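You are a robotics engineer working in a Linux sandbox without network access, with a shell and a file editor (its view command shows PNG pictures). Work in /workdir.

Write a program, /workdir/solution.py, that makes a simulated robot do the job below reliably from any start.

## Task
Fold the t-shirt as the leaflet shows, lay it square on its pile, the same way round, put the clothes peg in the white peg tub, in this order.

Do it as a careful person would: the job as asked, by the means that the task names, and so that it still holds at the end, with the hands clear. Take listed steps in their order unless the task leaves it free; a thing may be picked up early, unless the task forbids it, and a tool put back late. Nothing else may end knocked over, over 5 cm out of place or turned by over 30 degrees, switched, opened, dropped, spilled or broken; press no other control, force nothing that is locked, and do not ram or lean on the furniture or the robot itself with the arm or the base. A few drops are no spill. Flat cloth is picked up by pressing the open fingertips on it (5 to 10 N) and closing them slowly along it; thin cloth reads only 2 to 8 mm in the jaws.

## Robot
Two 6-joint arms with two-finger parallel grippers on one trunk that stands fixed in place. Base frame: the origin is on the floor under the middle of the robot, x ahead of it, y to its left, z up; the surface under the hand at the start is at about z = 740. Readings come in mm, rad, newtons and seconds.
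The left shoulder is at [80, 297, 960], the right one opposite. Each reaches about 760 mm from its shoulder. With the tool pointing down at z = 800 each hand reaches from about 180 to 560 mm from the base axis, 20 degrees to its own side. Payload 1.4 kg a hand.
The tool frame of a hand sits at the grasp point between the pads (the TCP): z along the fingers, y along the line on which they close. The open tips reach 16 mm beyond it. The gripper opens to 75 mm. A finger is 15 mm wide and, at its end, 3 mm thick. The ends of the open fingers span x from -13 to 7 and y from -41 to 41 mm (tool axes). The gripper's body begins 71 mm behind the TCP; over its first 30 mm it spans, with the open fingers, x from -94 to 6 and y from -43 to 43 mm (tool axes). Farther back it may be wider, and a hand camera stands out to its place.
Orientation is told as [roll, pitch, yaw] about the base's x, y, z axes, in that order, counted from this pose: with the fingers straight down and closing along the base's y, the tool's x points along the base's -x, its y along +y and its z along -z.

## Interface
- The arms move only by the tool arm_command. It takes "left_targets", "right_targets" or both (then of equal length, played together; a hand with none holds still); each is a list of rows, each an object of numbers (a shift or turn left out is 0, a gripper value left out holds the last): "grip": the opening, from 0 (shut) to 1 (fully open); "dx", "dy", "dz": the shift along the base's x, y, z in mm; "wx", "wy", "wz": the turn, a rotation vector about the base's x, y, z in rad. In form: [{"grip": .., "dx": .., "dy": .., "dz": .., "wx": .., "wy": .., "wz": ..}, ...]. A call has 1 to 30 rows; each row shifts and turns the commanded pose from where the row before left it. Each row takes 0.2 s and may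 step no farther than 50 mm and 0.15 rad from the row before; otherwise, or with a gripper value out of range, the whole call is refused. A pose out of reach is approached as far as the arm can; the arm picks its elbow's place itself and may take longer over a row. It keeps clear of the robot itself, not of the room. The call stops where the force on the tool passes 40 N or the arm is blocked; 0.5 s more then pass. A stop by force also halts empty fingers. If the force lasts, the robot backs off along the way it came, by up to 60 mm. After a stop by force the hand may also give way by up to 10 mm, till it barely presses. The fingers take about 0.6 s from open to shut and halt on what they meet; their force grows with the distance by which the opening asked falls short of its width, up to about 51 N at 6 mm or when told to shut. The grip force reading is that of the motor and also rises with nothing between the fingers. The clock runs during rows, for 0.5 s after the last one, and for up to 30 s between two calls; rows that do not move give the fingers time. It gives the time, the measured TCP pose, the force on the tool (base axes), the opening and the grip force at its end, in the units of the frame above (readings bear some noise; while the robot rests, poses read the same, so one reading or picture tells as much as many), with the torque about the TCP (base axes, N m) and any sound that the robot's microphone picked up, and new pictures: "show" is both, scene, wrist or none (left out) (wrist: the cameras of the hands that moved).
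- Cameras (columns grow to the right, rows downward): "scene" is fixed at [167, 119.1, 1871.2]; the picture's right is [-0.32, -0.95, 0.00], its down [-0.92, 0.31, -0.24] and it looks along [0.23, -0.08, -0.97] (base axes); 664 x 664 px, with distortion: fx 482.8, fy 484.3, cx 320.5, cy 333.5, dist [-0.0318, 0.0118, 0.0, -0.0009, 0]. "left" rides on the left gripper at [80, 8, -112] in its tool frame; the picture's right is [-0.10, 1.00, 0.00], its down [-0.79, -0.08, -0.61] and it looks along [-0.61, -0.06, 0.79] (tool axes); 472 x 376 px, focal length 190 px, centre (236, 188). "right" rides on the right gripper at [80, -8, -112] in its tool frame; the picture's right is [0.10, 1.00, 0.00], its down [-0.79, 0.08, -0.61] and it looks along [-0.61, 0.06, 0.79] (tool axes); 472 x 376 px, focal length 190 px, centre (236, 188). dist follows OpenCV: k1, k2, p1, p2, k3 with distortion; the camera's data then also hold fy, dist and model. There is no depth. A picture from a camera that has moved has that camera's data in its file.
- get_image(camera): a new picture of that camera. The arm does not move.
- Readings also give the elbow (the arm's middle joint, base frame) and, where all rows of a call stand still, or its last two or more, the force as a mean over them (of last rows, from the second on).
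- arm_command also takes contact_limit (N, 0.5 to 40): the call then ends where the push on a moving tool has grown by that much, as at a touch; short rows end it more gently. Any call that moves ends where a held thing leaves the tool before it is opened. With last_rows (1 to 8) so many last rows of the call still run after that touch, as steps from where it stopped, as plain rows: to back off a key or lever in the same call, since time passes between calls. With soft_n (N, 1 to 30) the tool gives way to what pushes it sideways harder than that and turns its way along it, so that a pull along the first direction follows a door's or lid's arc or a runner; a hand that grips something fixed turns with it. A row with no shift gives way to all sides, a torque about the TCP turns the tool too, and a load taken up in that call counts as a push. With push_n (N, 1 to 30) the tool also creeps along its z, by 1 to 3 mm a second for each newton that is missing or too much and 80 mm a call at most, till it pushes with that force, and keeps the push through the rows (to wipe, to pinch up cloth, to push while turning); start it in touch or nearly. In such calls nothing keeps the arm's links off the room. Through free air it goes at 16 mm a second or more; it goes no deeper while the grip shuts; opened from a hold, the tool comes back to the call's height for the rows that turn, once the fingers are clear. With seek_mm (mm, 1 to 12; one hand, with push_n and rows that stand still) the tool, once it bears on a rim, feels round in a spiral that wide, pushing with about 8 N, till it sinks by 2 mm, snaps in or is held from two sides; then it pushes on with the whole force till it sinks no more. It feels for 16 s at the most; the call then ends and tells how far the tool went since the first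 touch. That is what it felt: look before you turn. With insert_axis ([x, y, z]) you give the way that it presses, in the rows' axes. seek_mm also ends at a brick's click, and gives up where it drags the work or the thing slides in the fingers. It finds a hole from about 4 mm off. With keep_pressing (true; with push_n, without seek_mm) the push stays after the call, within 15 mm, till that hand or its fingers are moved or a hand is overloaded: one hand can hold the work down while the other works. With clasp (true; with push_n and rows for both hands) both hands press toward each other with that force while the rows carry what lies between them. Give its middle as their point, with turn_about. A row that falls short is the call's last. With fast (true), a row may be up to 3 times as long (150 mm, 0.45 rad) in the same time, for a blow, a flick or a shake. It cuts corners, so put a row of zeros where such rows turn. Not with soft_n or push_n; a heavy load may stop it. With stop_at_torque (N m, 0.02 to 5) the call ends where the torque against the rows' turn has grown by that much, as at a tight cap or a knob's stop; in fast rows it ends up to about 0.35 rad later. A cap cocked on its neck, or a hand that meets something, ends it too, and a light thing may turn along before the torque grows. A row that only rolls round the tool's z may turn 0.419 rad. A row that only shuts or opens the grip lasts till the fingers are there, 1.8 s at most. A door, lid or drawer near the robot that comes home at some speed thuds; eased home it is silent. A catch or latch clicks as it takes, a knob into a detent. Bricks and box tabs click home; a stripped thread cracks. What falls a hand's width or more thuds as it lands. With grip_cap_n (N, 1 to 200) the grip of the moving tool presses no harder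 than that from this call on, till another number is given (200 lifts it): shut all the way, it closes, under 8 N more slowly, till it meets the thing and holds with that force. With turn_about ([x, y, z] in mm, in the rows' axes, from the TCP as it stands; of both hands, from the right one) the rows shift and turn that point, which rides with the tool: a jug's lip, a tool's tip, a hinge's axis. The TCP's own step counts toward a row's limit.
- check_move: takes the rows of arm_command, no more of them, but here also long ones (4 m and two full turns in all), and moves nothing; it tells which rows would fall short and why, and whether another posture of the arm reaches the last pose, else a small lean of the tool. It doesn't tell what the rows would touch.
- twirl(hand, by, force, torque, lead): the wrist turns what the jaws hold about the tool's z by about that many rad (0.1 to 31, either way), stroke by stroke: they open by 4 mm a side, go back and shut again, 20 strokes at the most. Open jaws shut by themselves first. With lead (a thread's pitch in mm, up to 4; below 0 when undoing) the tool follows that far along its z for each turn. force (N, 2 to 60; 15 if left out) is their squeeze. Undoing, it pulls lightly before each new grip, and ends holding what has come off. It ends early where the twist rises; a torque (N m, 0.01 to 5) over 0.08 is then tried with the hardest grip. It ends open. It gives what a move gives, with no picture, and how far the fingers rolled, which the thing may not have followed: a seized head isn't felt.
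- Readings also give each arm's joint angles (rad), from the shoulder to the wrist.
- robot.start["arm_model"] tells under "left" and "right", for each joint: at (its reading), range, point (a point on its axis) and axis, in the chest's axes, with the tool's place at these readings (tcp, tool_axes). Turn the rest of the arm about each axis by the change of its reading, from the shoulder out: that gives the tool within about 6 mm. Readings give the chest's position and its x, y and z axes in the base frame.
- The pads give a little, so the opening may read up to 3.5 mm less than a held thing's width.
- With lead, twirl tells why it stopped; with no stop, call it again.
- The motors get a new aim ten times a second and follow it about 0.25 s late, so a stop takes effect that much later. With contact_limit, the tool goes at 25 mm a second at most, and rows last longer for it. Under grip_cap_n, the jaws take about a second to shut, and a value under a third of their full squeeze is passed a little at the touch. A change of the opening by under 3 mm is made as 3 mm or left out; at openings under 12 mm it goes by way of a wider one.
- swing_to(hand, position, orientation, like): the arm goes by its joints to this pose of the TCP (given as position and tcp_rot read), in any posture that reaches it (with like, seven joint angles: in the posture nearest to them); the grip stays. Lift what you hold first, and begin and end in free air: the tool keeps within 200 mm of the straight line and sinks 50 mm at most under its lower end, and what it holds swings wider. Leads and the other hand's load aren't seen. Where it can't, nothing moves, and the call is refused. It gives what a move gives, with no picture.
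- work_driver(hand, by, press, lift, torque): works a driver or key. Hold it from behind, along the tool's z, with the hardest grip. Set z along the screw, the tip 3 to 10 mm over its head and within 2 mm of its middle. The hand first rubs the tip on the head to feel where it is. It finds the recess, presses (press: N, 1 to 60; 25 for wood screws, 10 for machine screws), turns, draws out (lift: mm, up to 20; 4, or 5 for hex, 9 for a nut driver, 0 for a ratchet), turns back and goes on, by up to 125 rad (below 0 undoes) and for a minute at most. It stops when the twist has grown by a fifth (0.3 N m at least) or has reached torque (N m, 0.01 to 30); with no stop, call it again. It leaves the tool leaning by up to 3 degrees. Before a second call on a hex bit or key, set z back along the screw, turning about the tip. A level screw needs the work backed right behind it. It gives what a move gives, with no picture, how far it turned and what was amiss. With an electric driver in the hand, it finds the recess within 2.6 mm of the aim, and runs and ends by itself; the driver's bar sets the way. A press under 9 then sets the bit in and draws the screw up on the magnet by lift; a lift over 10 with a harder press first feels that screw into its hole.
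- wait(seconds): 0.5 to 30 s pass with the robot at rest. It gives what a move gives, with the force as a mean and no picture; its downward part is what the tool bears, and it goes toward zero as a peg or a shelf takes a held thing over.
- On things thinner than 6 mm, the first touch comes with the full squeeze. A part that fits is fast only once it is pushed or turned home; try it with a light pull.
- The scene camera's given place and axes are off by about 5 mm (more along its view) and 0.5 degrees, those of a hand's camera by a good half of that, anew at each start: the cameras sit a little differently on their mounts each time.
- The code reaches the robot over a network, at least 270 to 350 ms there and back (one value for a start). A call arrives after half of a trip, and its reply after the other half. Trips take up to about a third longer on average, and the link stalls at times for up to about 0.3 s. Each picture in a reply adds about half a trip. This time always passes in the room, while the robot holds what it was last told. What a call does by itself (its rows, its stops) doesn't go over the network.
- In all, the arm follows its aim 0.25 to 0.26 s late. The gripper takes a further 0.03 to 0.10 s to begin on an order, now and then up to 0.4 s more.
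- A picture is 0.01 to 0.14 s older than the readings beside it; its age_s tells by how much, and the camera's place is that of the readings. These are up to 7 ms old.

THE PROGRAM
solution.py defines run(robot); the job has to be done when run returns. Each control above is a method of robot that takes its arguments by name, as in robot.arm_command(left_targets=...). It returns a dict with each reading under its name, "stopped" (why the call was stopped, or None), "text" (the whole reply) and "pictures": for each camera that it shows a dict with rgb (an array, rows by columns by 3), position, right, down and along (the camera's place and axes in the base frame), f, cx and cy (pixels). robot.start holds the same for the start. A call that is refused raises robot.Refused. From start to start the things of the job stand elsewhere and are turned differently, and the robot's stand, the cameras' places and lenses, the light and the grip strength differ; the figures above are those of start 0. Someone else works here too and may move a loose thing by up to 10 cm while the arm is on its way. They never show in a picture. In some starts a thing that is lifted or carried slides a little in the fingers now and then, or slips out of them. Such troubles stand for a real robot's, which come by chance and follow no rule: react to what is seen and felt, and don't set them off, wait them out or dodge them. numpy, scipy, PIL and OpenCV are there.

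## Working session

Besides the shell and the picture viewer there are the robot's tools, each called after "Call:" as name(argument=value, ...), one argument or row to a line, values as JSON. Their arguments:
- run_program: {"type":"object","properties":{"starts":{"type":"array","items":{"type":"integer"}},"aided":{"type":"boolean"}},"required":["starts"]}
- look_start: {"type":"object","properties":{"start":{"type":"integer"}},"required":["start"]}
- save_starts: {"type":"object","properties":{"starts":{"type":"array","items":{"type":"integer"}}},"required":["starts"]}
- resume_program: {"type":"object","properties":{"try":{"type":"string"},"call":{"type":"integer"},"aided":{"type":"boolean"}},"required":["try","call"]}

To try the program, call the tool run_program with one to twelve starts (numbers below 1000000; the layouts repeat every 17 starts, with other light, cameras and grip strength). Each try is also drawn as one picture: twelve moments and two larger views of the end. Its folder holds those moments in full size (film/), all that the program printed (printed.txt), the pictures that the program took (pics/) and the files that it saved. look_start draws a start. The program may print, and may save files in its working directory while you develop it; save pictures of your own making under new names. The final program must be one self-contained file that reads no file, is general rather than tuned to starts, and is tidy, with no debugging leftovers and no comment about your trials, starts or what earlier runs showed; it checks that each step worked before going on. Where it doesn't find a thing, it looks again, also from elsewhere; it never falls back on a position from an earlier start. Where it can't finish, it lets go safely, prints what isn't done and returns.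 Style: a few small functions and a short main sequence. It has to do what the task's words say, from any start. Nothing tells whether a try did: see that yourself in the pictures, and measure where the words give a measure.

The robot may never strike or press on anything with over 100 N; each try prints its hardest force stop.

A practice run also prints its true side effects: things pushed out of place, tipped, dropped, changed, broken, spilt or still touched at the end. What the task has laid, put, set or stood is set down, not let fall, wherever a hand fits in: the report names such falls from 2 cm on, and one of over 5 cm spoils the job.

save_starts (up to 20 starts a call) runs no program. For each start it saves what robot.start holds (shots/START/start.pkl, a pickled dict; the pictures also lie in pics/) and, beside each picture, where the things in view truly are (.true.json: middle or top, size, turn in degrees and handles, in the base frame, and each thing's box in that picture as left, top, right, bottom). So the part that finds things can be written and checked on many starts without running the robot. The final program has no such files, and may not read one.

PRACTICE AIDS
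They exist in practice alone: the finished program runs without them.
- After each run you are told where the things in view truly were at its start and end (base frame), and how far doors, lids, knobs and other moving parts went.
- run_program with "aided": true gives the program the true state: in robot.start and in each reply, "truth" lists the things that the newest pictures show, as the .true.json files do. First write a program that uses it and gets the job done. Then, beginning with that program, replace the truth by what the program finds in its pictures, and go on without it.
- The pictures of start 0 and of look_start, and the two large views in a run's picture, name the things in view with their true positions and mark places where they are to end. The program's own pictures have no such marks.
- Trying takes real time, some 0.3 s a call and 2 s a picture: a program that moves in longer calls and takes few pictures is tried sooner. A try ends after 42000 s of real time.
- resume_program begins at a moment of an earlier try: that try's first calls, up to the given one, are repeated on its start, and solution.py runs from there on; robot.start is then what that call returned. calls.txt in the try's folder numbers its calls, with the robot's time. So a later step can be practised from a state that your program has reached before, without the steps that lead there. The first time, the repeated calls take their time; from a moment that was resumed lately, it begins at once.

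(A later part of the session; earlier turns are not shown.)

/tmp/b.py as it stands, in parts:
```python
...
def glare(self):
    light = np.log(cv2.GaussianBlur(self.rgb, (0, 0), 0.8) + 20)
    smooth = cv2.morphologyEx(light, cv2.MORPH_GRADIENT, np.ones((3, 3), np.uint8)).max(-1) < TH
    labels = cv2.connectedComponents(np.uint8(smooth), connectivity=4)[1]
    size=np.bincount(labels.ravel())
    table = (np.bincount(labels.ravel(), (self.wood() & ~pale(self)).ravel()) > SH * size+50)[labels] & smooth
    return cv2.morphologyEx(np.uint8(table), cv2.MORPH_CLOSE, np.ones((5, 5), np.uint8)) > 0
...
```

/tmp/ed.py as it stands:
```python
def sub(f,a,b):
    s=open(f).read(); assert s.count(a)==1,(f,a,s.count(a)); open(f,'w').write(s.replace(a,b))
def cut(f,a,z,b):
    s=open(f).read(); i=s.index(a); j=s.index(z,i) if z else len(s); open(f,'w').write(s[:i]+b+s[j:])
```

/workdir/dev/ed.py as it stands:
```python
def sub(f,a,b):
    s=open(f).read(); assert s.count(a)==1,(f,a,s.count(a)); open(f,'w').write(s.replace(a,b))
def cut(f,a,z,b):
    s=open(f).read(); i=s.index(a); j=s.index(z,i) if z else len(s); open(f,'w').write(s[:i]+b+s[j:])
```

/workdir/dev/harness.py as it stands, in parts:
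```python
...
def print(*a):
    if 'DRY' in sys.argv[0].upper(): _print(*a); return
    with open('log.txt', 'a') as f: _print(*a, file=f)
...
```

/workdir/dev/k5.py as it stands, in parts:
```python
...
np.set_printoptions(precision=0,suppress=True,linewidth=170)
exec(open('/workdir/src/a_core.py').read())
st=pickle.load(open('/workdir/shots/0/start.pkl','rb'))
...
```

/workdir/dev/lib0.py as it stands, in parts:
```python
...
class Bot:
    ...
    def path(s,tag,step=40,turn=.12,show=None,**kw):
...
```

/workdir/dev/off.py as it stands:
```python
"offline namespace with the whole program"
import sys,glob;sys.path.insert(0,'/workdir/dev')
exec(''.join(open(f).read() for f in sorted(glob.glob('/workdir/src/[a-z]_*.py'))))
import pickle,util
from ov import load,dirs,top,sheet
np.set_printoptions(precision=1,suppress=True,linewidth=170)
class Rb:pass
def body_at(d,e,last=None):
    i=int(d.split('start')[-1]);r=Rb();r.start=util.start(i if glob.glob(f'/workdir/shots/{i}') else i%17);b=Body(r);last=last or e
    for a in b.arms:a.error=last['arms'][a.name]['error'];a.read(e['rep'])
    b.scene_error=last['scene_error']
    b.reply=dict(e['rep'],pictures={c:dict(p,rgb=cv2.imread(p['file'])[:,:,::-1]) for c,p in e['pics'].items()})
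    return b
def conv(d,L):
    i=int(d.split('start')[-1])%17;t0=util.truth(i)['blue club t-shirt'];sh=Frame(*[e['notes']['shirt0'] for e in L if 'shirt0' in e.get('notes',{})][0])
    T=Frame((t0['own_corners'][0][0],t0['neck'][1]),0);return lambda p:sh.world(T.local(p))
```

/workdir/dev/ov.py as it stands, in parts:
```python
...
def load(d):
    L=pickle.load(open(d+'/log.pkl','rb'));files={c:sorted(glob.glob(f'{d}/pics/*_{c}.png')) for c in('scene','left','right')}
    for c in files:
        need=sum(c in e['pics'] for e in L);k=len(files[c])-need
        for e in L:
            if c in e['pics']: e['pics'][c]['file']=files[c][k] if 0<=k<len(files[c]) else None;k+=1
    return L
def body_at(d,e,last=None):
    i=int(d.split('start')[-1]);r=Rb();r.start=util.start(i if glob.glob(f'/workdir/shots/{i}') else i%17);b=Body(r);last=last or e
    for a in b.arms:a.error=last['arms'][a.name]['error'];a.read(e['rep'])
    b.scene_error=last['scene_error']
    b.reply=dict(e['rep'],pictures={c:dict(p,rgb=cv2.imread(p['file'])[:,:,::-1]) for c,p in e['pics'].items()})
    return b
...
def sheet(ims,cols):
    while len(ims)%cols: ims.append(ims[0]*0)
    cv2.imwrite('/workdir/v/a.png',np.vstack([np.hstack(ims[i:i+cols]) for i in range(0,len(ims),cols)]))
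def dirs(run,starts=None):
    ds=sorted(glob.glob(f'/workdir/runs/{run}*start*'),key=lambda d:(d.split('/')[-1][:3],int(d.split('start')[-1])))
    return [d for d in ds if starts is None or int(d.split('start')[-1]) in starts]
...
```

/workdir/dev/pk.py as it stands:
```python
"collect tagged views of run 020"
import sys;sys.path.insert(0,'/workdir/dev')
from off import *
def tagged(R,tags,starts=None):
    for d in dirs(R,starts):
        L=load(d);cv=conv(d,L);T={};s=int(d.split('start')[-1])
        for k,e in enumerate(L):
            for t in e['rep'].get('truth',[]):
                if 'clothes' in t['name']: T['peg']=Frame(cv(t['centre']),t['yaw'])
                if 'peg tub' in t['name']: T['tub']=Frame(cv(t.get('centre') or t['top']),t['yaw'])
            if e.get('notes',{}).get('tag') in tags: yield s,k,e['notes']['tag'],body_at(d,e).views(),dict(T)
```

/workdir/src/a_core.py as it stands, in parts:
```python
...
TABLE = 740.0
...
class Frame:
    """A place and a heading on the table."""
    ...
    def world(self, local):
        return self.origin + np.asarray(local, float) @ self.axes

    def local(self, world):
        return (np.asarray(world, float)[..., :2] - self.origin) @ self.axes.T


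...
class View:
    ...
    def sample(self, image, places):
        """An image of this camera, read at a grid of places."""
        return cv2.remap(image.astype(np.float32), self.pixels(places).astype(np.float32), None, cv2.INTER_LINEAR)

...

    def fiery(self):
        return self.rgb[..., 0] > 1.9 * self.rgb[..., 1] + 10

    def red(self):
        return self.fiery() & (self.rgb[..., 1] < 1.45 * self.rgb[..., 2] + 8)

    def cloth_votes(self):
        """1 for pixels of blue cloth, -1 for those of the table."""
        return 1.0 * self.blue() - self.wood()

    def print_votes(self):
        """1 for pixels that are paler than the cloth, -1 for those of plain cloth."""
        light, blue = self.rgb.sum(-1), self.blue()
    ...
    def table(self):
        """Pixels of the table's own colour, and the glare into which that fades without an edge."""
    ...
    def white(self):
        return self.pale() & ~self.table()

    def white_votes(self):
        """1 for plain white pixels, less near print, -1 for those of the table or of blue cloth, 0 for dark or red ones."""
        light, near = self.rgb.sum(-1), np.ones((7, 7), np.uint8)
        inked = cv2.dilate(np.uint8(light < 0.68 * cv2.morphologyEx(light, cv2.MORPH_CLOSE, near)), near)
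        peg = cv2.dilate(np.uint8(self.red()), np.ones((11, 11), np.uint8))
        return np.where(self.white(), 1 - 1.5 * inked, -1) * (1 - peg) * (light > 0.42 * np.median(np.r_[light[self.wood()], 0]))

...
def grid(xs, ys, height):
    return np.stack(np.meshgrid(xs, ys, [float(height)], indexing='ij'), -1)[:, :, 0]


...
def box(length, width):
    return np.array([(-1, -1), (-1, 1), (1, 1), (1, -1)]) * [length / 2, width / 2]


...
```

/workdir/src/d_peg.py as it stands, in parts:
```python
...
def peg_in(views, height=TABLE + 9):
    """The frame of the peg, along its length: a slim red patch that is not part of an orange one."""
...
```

View /workdir/v/a.png

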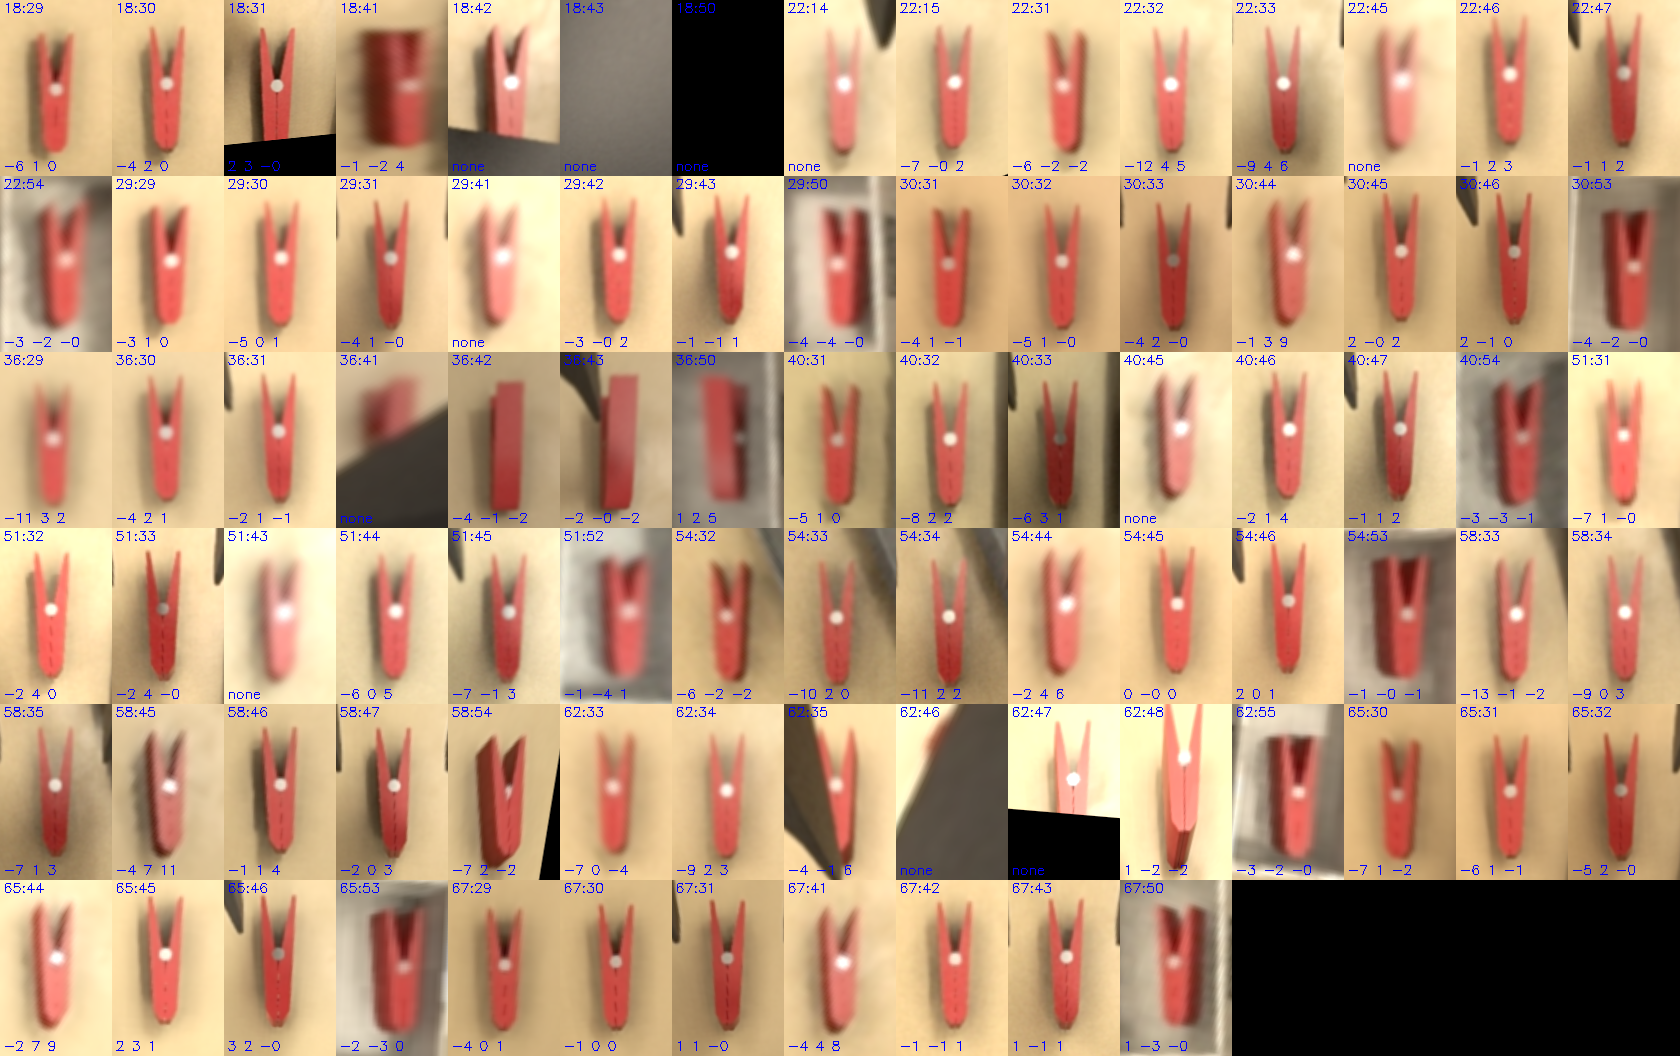

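```bash
cd /workdir; cat > /tmp/e.py <<'E'
import sys;sys.path.insert(0,'/workdir/dev')
from ed import *
f='/workdir/src/a_core.py'
cut(f,'    def fiery(self):','    def cloth_votes','''    def red(self):
        """Pixels of a red hue, be they dark or pink with glare."""
        red, green, blue = np.moveaxis(self.rgb, -1, 0)
        return (red > 1.3 * green + 8) & (green - blue < 0.22 * (red - blue))

    def fiery(self):
        return self.red() | (self.rgb[..., 0] > 1.9 * self.rgb[..., 1] + 10)

''')
E
python /tmp/e.py
cat > /tmp/a.py <<'E'
import sys;sys.path.insert(0,'/workdir/dev')
from pk import *
ims=[]
for s,k,tag,views,T in tagged('020',['peg','peg110','peg45','intub','pack']):
  for v in views:
    if tag=='pack' and (v.arm.name=='left' or s not in(22,)): continue
    r=peg_in([v]);t=T['peg']
    raw=v.rgb.copy();raw[v.red()]=raw[v.red()]*[.5,1,2]
    im=top(v,t,(-55,55),(-35,35),1.6,749,raw)
    e=t.local(r.origin) if r else None
    cv2.putText(im,f'{s}:{k}',(3,12),0,.45,(255,0,0),1)
    cv2.putText(im,'none' if r is None else f'{e[0]:.0f} {e[1]:.0f} {(r.heading-t.heading+90)%180-90:.0f}',(3,170),0,.45,(255,0,0),1)
    ims.append(im)
sheet(ims,15)
# false positives over every wrist picture of the run
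n=bad=0
for d in dirs('020'):
    L=load(d);cv=conv(d,L);P=None;last=[e for e in L if 'shirt0' in e.get('notes',{})][0]
    for k,e in enumerate(L):
        for t in e['rep'].get('truth',[]):
            if 'clothes' in t['name']: P=np.array(t['centre']);
        if not e['pics'] or P is None: continue
        for v in body_at(d,e,last).views():
            if v.arm is None: continue
            r=peg_in([v]);n+=1
            if r and np.linalg.norm(r.origin-cv(P))>25: bad+=1;print(d[-7:],k,v.arm.name,r.origin,cv(P),P[2],e.get('notes',{}).get('tag'))
print(n,bad)
E
python /tmp/a.py
```

```text
start62 52 left [560.6 110.5] [553.7 144.2] 828.0 bare
start62 53 left [612.4 400.9] [582.1 362.2] 845.0 below
348 2
```

View /workdir/v/a.png

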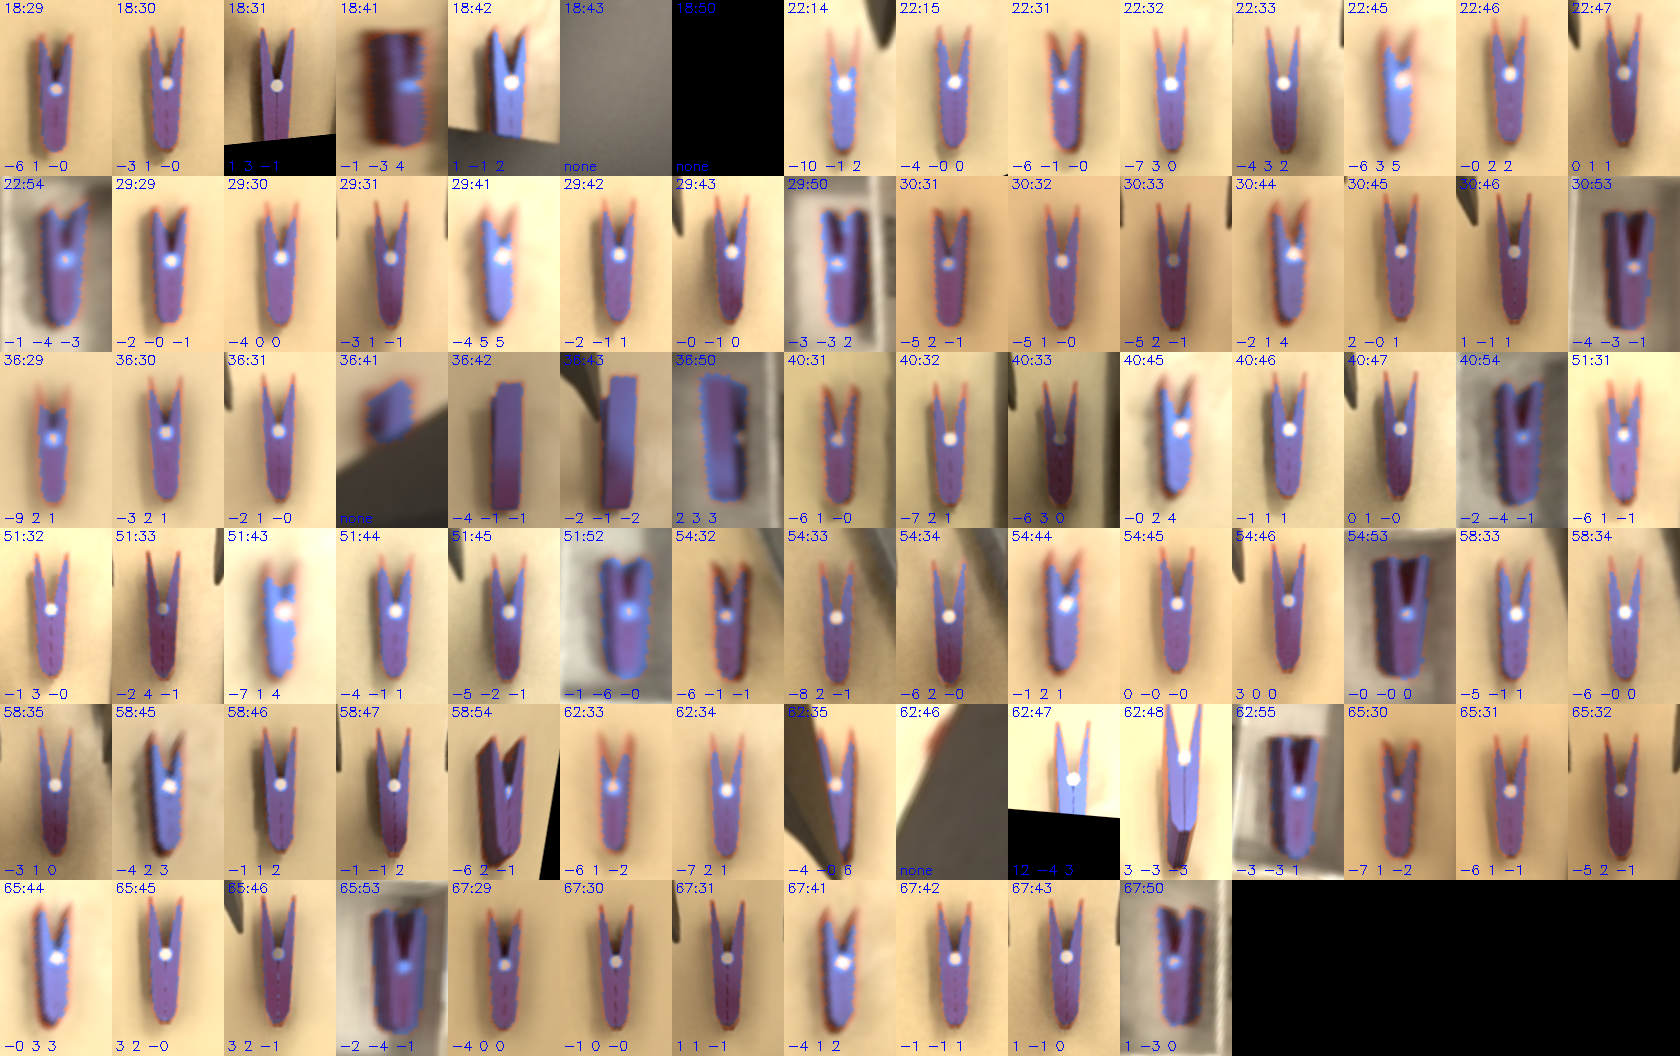

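```bash
cd /workdir; cat > /tmp/a.py <<'E'
import sys;sys.path.insert(0,'/workdir/dev')
from pk import *
def cnt(view,tub):
    places = grid(np.arange(-50, 51.0, 3), np.arange(-33, 34.0, 3), TABLE + 20)
    places[..., :2] = tub.world(places[..., :2])
    return [int((view.sample(mask, places) > 0.5).sum()) for mask in (view.white(), view.table(), view.white_votes()>0)]
def wa(view,peg):
    corners = box(96, 42)
    sides = peg.world(np.linspace(corners, np.roll(corners, 1, 0), 20))
    return view.sample(view.white(), np.dstack([sides, np.full(sides.shape[:2], TABLE + 9)])).mean(0).min().round(2)
last=None
for s,k,tag,views,T in tagged('020',['bare','below','intub','peg']):
    v=views[0]
    if s!=last: print('\n',s,end=': ');last=s
    if tag=='bare': print(tag,cnt(v,Frame((560,130),90)),end=' ')
    if tag=='below': print(tag,cnt(v,T['tub']),end=' ')
    if tag in('intub','peg'):
        p=peg_in(views);print(tag,p and wa(v,p),cnt(v,T['tub']) if tag=='intub' else '',end=' ')
print()
for d in dirs('020',[18,36,58,62,65]):
    L=load(d);cv=conv(d,L);P=None;o=[]
    for k,e in enumerate(L):
        for t in e['rep'].get('truth',[]):
            if 'clothes' in t['name']:
                p=np.r_[cv(t['centre']),t['centre'][2],t['yaw']].round().astype(int)
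                if P is None or np.abs(p-P).max()>4: o.append(f"{k}:{e['who'][:6]}{p.tolist()}");P=p
    print(d[-7:],*o)
E
python /tmp/a.py; grep -n "hover\|set_d\|!!" runs/020_start65/log.txt | cut -c1-190
```

```text
 18: peg 0.0  peg 0.0  bare [3, 773, 0] below [782, 0, 755] intub None [782, 0, 723] 
 22: peg 0.0  peg 0.0  bare [0, 585, 0] below [601, 10, 551] intub 0.81 [466, 96, 202] 
 29: peg 0.0  peg 0.0  bare [0, 608, 0] below [589, 14, 501] intub 1.0 [551, 37, 390] 
 30: peg 0.0  peg 0.0  bare [9, 582, 0] below [604, 7, 556] intub 0.97 [509, 36, 266] 
 36: peg 0.0  peg None  bare [7, 531, 0] below [555, 8, 440] intub 1.0 [521, 54, 135] 
 40: peg 0.0  peg 0.0  bare [2, 611, 0] below [608, 9, 551] intub 1.0 [534, 28, 195] 
 51: peg 0.0  peg 0.0  bare [0, 608, 0] below [558, 19, 497] intub 1.0 [527, 50, 213] 
 54: peg 0.0  peg 0.0  bare [3, 614, 0] below [595, 67, 515] intub 0.82 [437, 89, 247] 
 58: peg 0.0  peg 0.0  bare [0, 782, 0] below [782, 0, 764] intub 0.0 [782, 0, 725] 
 62: peg 0.0  peg None  bare [30, 579, 0] below [626, 7, 560] intub 0.96 [447, 118, 236] 
 65: peg 0.0  peg 0.0  bare [2, 614, 0] below [669, 6, 622] intub 1.0 [499, 18, 349] 
 67: peg 0.0  peg 0.0  bare [2, 598, 0] below [592, 11, 497] intub 0.97 [543, 28, 272] 
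start18 0:travel[285, -297, 748, 9] 31:grab[218, -329, 748, 9]
start36 0:travel[385, -235, 748, 17] 33:grab[386, -240, 748, 15] 34:grab[389, -239, 799, 15] 35:travel[433, -133, 749, 22] 46:grab[435, -137, 794, 23] 47:travel[544, 138, 826, -92] 48:travel[563, 413, 833, -67] 49:run[560, 405, 753, -67]
start58 0:travel[343, -372, 748, -15] 38:grab[347, -374, 798, -17] 39:travel[335, 24, 841, -1] 40:hover[336, 25, 787, -1] 41:hover[335, 22, 771, -2] 42:set_do[336, 20, 748, -1] 50:grab[340, 16, 800, 0] 51:travel[417, -36, 748, -38]
start62 0:travel[390, -229, 748, -13] 35:grab[474, -210, 748, -13] 51:grab[477, -214, 799, -13] 52:travel[554, 144, 828, -81] 53:travel[582, 362, 845, 82] 54:run[584, 353, 752, 95]
start65 0:travel[311, -168, 748, 9] 35:grab[309, -171, 796, 7] 36:travel[335, 18, 842, -1] 37:hover[338, 21, 790, -1] 38:hover[336, 19, 774, -1] 39:hover[336, 19, 769, -1] 40:hover[336, 19, 760, -1] 41:set_do[341, 21, 750, 0] 48:grab[341, 16, 748, -2] 49:grab[345, 13, 799, -2] 50:travel[549, 127, 848, -91] 51:travel[549, 533, 834, 93] 52:run[568, 529, 752, 97]
15:  8 hover     t=26.3 T=29504 r tip [403.9  74.6 766.7] miss [ -4.9  -3.5 -21.3] F [-5.4, -6.5, -1.6] w 66.0 0.1 
16:  9 hover     t=28.0 T=29507 r tip [401.7  70.7 764.6] miss [0. 0. 0.] F [-4.3, -4.6, -1.5] w 66.0 0.0 NOT OK
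17:    !! stopped in row 4 (right hand): the force on the tool passed its limit at 40 N (the readings are from after the stop); the commanded pose is now the measured one
27: 17 hover     t=59.0 T=30314 r tip [393.8  -3.6 797.4] miss [-6.2 -0.6  0.4] F [0.6, 0.4, 2.0] w 65.7 0.1 
28: 18 hover     t=60.6 T=30388 r tip [401.7  -5.8 785.9] miss [ 1.7 -2.8  1.9] F [-0.8, -0.4, 3.8] w 65.7 0.1 
29: 19 hover     t=62.3 T=30466 r tip [400.6  -3.1 777.1] miss [ 0.6 -0.1  1.1] F [-0.2, -1.1, 4.3] w 65.7 0.1 
69: 38 hover     t=118.8 T=31475 r tip [338.6  24.5 787.5] miss [-1.4  4.5  1.5] F [0.4, 0.1, 3.8] w 17.6 20.8 
70: 39 hover     t=120.5 T=31481 r tip [337.5  20.2 770.4] miss [-2.5  0.2 -2.6] F [-0.3, 1.2, 2.6] w 17.6 20.6 
71: 40 hover     t=122.1 T=31486 r tip [337.5  20.2 766. ] miss [-2.5  0.2  1. ] F [-1.5, -0.2, 1.8] w 17.6 20.2 
72: 41 hover     t=124.3 T=31493 r tip [337.4  19.8 757.3] miss [-2.6 -0.2 -1.7] F [-2.0, -0.5, 1.9] w 17.6 22.3 
73: 42 set_down  t=126.0 T=31499 r tip [340.   22.2 747. ] miss [0.  2.2 2. ] F [1.0, -0.2, 3.5] w 17.2 21.4 
74: 43 set_down  t=128.6 T=31506 r tip [338.   18.1 848.9] miss [-2.  -1.9 -6.1] F [0.0, 0.3, -3.0] w 31.2 0.1 
```

```bash
cd /workdir; ls runs/020_start36 runs/020_start58; tail -5 runs/020_start36/printed.txt runs/020_start58/printed.txt; sed -n 1,22p runs/020_start65/log.txt | cut -c1-200; grep -n "travel\|grab" runs/020_start36/log.txt | sed -n 30,50p | cut -c1-170
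```

```text
runs/020_start36:
calls.txt
film
film.png
log.pkl
log.txt
pics
printed.txt
solution.py

runs/020_start58:
calls.txt
film
film.png
log.pkl
log.txt
pics
printed.txt
solution.py
     spot cloth_votes [170.  85.] 0 0.73
  1 travel    t=2.6 T=29451 l tip [387.6 238.9 949. ] miss [-2.  -2.2 -1. ] F [-7.1, 1.7, -2.8] w 75.0 0.0 
  1 travel    t=2.6 T=29451 r tip [390.3 -80.  947.3] miss [ 0.9 -1.1 -2.7] F [-5.7, -4.2, -2.6] w 75.0 0.2 
  2 travel    t=6.2 T=29459 l tip [325.6 271.5 902.4] miss [3.2 1.4 2.4] F [5.3, -1.1, 1.1] w 75.0 0.0 
  2 travel    t=6.2 T=29459 r tip [ 321.2 -107.8  901.5] miss [0.9 2.1 1.5] F [5.1, 3.1, 0.8] w 75.0 0.0 
  3 travel    t=10.9 T=29470 l tip [262.8 260.  888.9] miss [-0.5  0.1 -1.1] F [-7.0, 0.5, -1.0] w 75.0 0.0 
  3 travel    t=10.9 T=29470 r tip [ 259.  -101.   889.3] miss [-0.5 -0.9 -0.7] F [-6.6, -3.1, -1.6] w 75.0 0.0 
  4 travel    t=14.3 T=29478 l tip [442.1 299.6 942.4] miss [-1.1  0.9  2.4] F [-10.3, -1.1, -3.6] w 75.0 0.0 
  4 travel    t=14.3 T=29478 r tip [ 434.8 -144.1  942.8] miss [-4.2 -2.8  2.8] F [-10.5, -3.6, -4.2] w 75.0 0.1 
  5 travel    t=17.9 T=29487 l tip [506.4 230.6 874.7] miss [-1.3  0.7 -5.3] F [8.1, -0.8, -1.0] w 75.0 0.0 
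  5 travel    t=17.9 T=29487 r tip [505.9 -69.2 874.7] miss [-0.4  0.8 -5.3] F [8.2, 5.3, -0.3] w 75.0 0.1 
shirt [158.9  81.9] -0.17471873717033895
  6 travel    t=21.6 T=29495 l tip [252.2 471.4 998.9] miss [ 2.2  1.4 -1.1] F [0.0, 0.9, -4.2] w 75.0 0.1 
  7 travel    t=24.1 T=29500 r tip [412.   80.8 842.1] miss [ 3.2  2.7 -0.9] F [-6.0, -6.3, -0.8] w 66.0 0.0 
  8 hover     t=26.3 T=29504 r tip [403.9  74.6 766.7] miss [ -4.9  -3.5 -21.3] F [-5.4, -6.5, -1.6] w 66.0 0.1 
  9 hover     t=28.0 T=29507 r tip [401.7  70.7 764.6] miss [0. 0. 0.] F [-4.3, -4.6, -1.5] w 66.0 0.0 NOT OK
    !! stopped in row 4 (right hand): the force on the tool passed its limit at 40 N (the readings are from after the stop); the commanded pose is now the measured one
 10 pinch     t=32.9 T=29738 r tip [400.1  85.2 743.5] miss [ -8.8 -25.9   1.1] F [6.3, 2.9, 11.9] w 5.4 7.7 
 11 heap      t=36.5 T=29925 r tip [ 424.4   88.5 1059.2] miss [15.5  7.4 19.2] F [3.9, 2.9, 1.8] w 5.2 7.1 
 12 heap      t=45.0 T=30238 r tip [403.5   2.6 940.8] miss [3.5 2.6 0.8] F [-0.6, -0.2, -2.6] w 74.7 0.1 
 13 travel    t=48.5 T=30247 l tip [327.2 129.5 938.5] miss [ -2.8  -5.5 -11.5] F [-7.5, 3.0, -4.0] w 75.0 0.0 
 13 travel    t=48.5 T=30247 r tip [ 330.3 -136.4  953.2] miss [ 0.3 -1.4  3.2] F [7.1, 4.5, 3.0] w 74.7 0.2 
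63: 33 grab      t=103.0 T=31420 r tip [ 384.6 -235.7  761.2] miss [-0.3 -0.6  0.2] F [1.3, -0.4, 3.1] w 48.4 0.0 
64: 34 grab      t=107.3 T=31431 r tip [ 385.7 -235.4  743.8] miss [ 0.9 -0.3 -1.2] F [0.0, -0.5, 3.9] w 17.6 26.0 
65: 35 grab      t=108.8 T=31437 r tip [ 388.  -235.   795.6] miss [3.1 0.1 0.6] F [0.4, -0.8, -4.2] w 17.6 25.8 
66: 36 travel    t=111.6 T=31445 r tip [377.  -78.4 843.7] miss [0. 0. 0.] F [0.1, -0.2, -0.2] w 0.8 0.0 NOT OK
72: 41 travel    t=125.1 T=31478 r tip [ 249.5 -471.9  999.6] miss [-0.5 -1.9 -0.4] F [5.3, -4.5, 3.1] w 74.9 0.1 
73: 42 travel    t=128.4 T=31486 l tip [256.2 105.9 986.5] miss [ 4.6 -2.5 -3.5] F [-5.0, 5.5, -3.8] w 74.9 0.1 
75: 43 travel    t=132.0 T=31495 l tip [ 435.4 -135.9  862.2] miss [ 2.6 -2.8  7.2] F [-6.1, 6.5, 0.3] w 48.8 0.1 
77: 44 grab      t=134.4 T=31501 l tip [ 432.3 -134.2  792.9] miss [-0.5 -1.   2.9] F [0.2, 0.2, 2.3] w 48.8 0.2 
79: 45 grab      t=136.2 T=31505 l tip [ 431.7 -132.8  758.2] miss [-1.1  0.3 -2.8] F [1.1, -0.1, 3.2] w 48.8 0.0 
80: 46 grab      t=140.4 T=31518 l tip [ 435.2 -135.4  749.3] miss [ 2.3 -2.3  4.3] F [-1.1, 2.2, 4.5] w 15.6 20.9 
81: 47 grab      t=142.0 T=31525 l tip [ 435.5 -135.7  793.1] miss [ 2.7 -2.6 -1.9] F [0.1, 1.1, -2.8] w 15.6 20.7 
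82: 48 travel    t=146.9 T=31544 l tip [554.6 130.9 834.6] miss [-5.4  0.9 -3.4] F [-7.4, 3.0, -2.3] w 15.6 21.2 
84: 49 travel    t=150.4 T=31557 l tip [571.4 408.5 837.5] miss [ 6.5  3.7 -0.5] F [-10.1, -0.9, 0.3] w 15.6 20.9 
87: 51 travel    t=158.7 T=31574 l tip [443.6 374.  989.1] miss [ 1.1 -5.4 -0.9] F [9.6, 1.3, 2.8] w 74.9 0.1 tail: option used in invalid context -- 5
```

```bash
cd /workdir; cat > /tmp/a.py <<'E'
import sys;sys.path.insert(0,'/workdir/dev')
from pk import *
np.set_printoptions(precision=2)
L=load('runs/020_start65')
for e in L[6:10]: a=e['arms']['right'];print(e['who'],a['q'],a['order'],a['aim'])
E
python /tmp/a.py; for s in 36 58; do echo $s; cat runs/020_start$s/printed.txt | tail -n 5; grep -h "!!" runs/020_start$s/log.txt | cut -c1-250; done; grep -h "offsets\|on pile" runs/019*/log.txt | cut -c1-230 | head -60
```

```text
travel [0.76 1.21 0.41 1.32 1.54 0.72] [0.76 1.25 0.37 1.36 1.52 0.76] [0.76 1.21 0.4  1.35 1.54 0.74]
hover [0.76 1.36 0.42 1.27 1.54 0.73] [0.76 1.36 0.37 1.27 1.54 0.73] [0.76 1.36 0.42 1.27 1.54 0.73]
hover [0.76 1.36 0.42 1.29 1.54 0.73] [0.76 1.36 0.42 1.29 1.54 0.73] [0.76 1.36 0.42 1.29 1.54 0.73]
pinch [0.79 1.37 0.48 1.18 1.56 0.76] [0.81 1.47 0.43 1.11 1.57 0.79] [0.8  1.45 0.42 1.13 1.56 0.78]
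36
    !! heard: thud | stopped in row 6 (right hand): the held thing left the tool; the commanded pose is now the measured one
58
    !! heard: thud | stopped in row 6 (left hand): the held thing left the tool; the commanded pose is now the measured one
   offsets [32.   5.8  2. ]
   offsets [ -7.2 -19.2  -8. ]
   on pile laid middle [-19.9   5. ] corners [  92.  125. -110.  107. -143.  -90.   82. -122.] top 818.0 neck [105.5 -23.2] fit [-0.   4.1]
   offsets [34.5  7.2  2. ]
   offsets [-1.6  5.4  0. ]
   on pile laid middle [-13.   -0.2] corners [  87.  100. -119.  101. -120.  -95.  100. -107.] top 824.0 neck [108.8   6.8] fit [5.7 0.2]
   offsets [28.6 -8.4 -6. ]
   offsets [33.  -0.4 -2. ]
   offsets [16.4  1.7 -2. ]
   on pile laid middle [7.4 2.6] corners [-105.  107. -100. -101.  117. -110.  117.  115.] top 815.0 neck [126.1   1.6] fit [-1.   0.9]
   offsets [22.2 -8.1 -2. ]
   offsets [ 8.9 -9.4 -6. ]
   on pile laid middle [ 6.5 -1.5] corners [ 115.  104.  -99.  102. -100. -101.  109. -111.] top 821.0 neck [117.8  -7.1] fit [ 1.7 -5. ]
   offsets [24.  -3.5 -4. ]
   offsets [ 6.   1.4 -2. ]
   on pile laid middle [-1.  -1.7] corners [ 112.  102. -107.   98. -117.  -92.  108. -115.] top 820.0 neck [121.   -1.1] fit [-1.7  2.2]
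   offsets [ 39.6 -20.   -8. ]
   offsets [43.  -3.2  0. ]
   offsets [-0.7 -9.7 -4. ]
   on pile laid middle [-11.9  -1.3] corners [ 107.  106. -113.  101. -131.  -89.   90. -124.] top 820.0 neck [112.4 -11.8] fit [1.  3.7]
   offsets [31.4 -4.7  0. ]
   offsets [  2.9 -10.6  -2. ]
   on pile laid middle [ 1.  -0.5] corners [ 117.  100.  -98.  108. -120.  -88.  106. -123.] top 818.0 neck [119.7 -11.2] fit [2.3 1.7]
   offsets [27.   5.3  2. ]
   offsets [ 0.1  1.4 -2. ]
   on pile laid middle [-6.7 -1.3] corners [ 115.  102. -113.   97. -119.  -87.   90. -117.] top 820.0 neck [115.4   2. ] fit [-2.1  5. ]
   offsets [23.2 -9.7 -4. ]
   offsets [  5.2 -14.7  -8. ]
   on pile laid middle [-1.  -7.7] corners [ 121.   85. -103.  106. -113.  -92.   91. -130.] top 817.0 neck [119.2 -20.9] fit [3.3 0.3]
   offsets [ 30.5 -20.5  -6. ]
   offsets [ 31.8 -21.9  -8. ]
   offsets [32.9 -9.3 -2. ]
   offsets [ 13.8 -19.7  -6. ]
   on pile laid middle [ 2.  -5.8] corners [-110.   91. -111.  -97.  108. -119.  121.  101.] top 818.0 neck [128.1 -17.5] fit [-0.7 -0.6]
   offsets [34.1  7.2  0. ]
   offsets [10.   5.9  0. ]
   on pile laid middle [ 8.7 -1.8] corners [-100.  100.  -96. -108.  115. -101.  115.  102.] top 819.0 neck [122.9   5.4] fit [0.9 0.4]
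```

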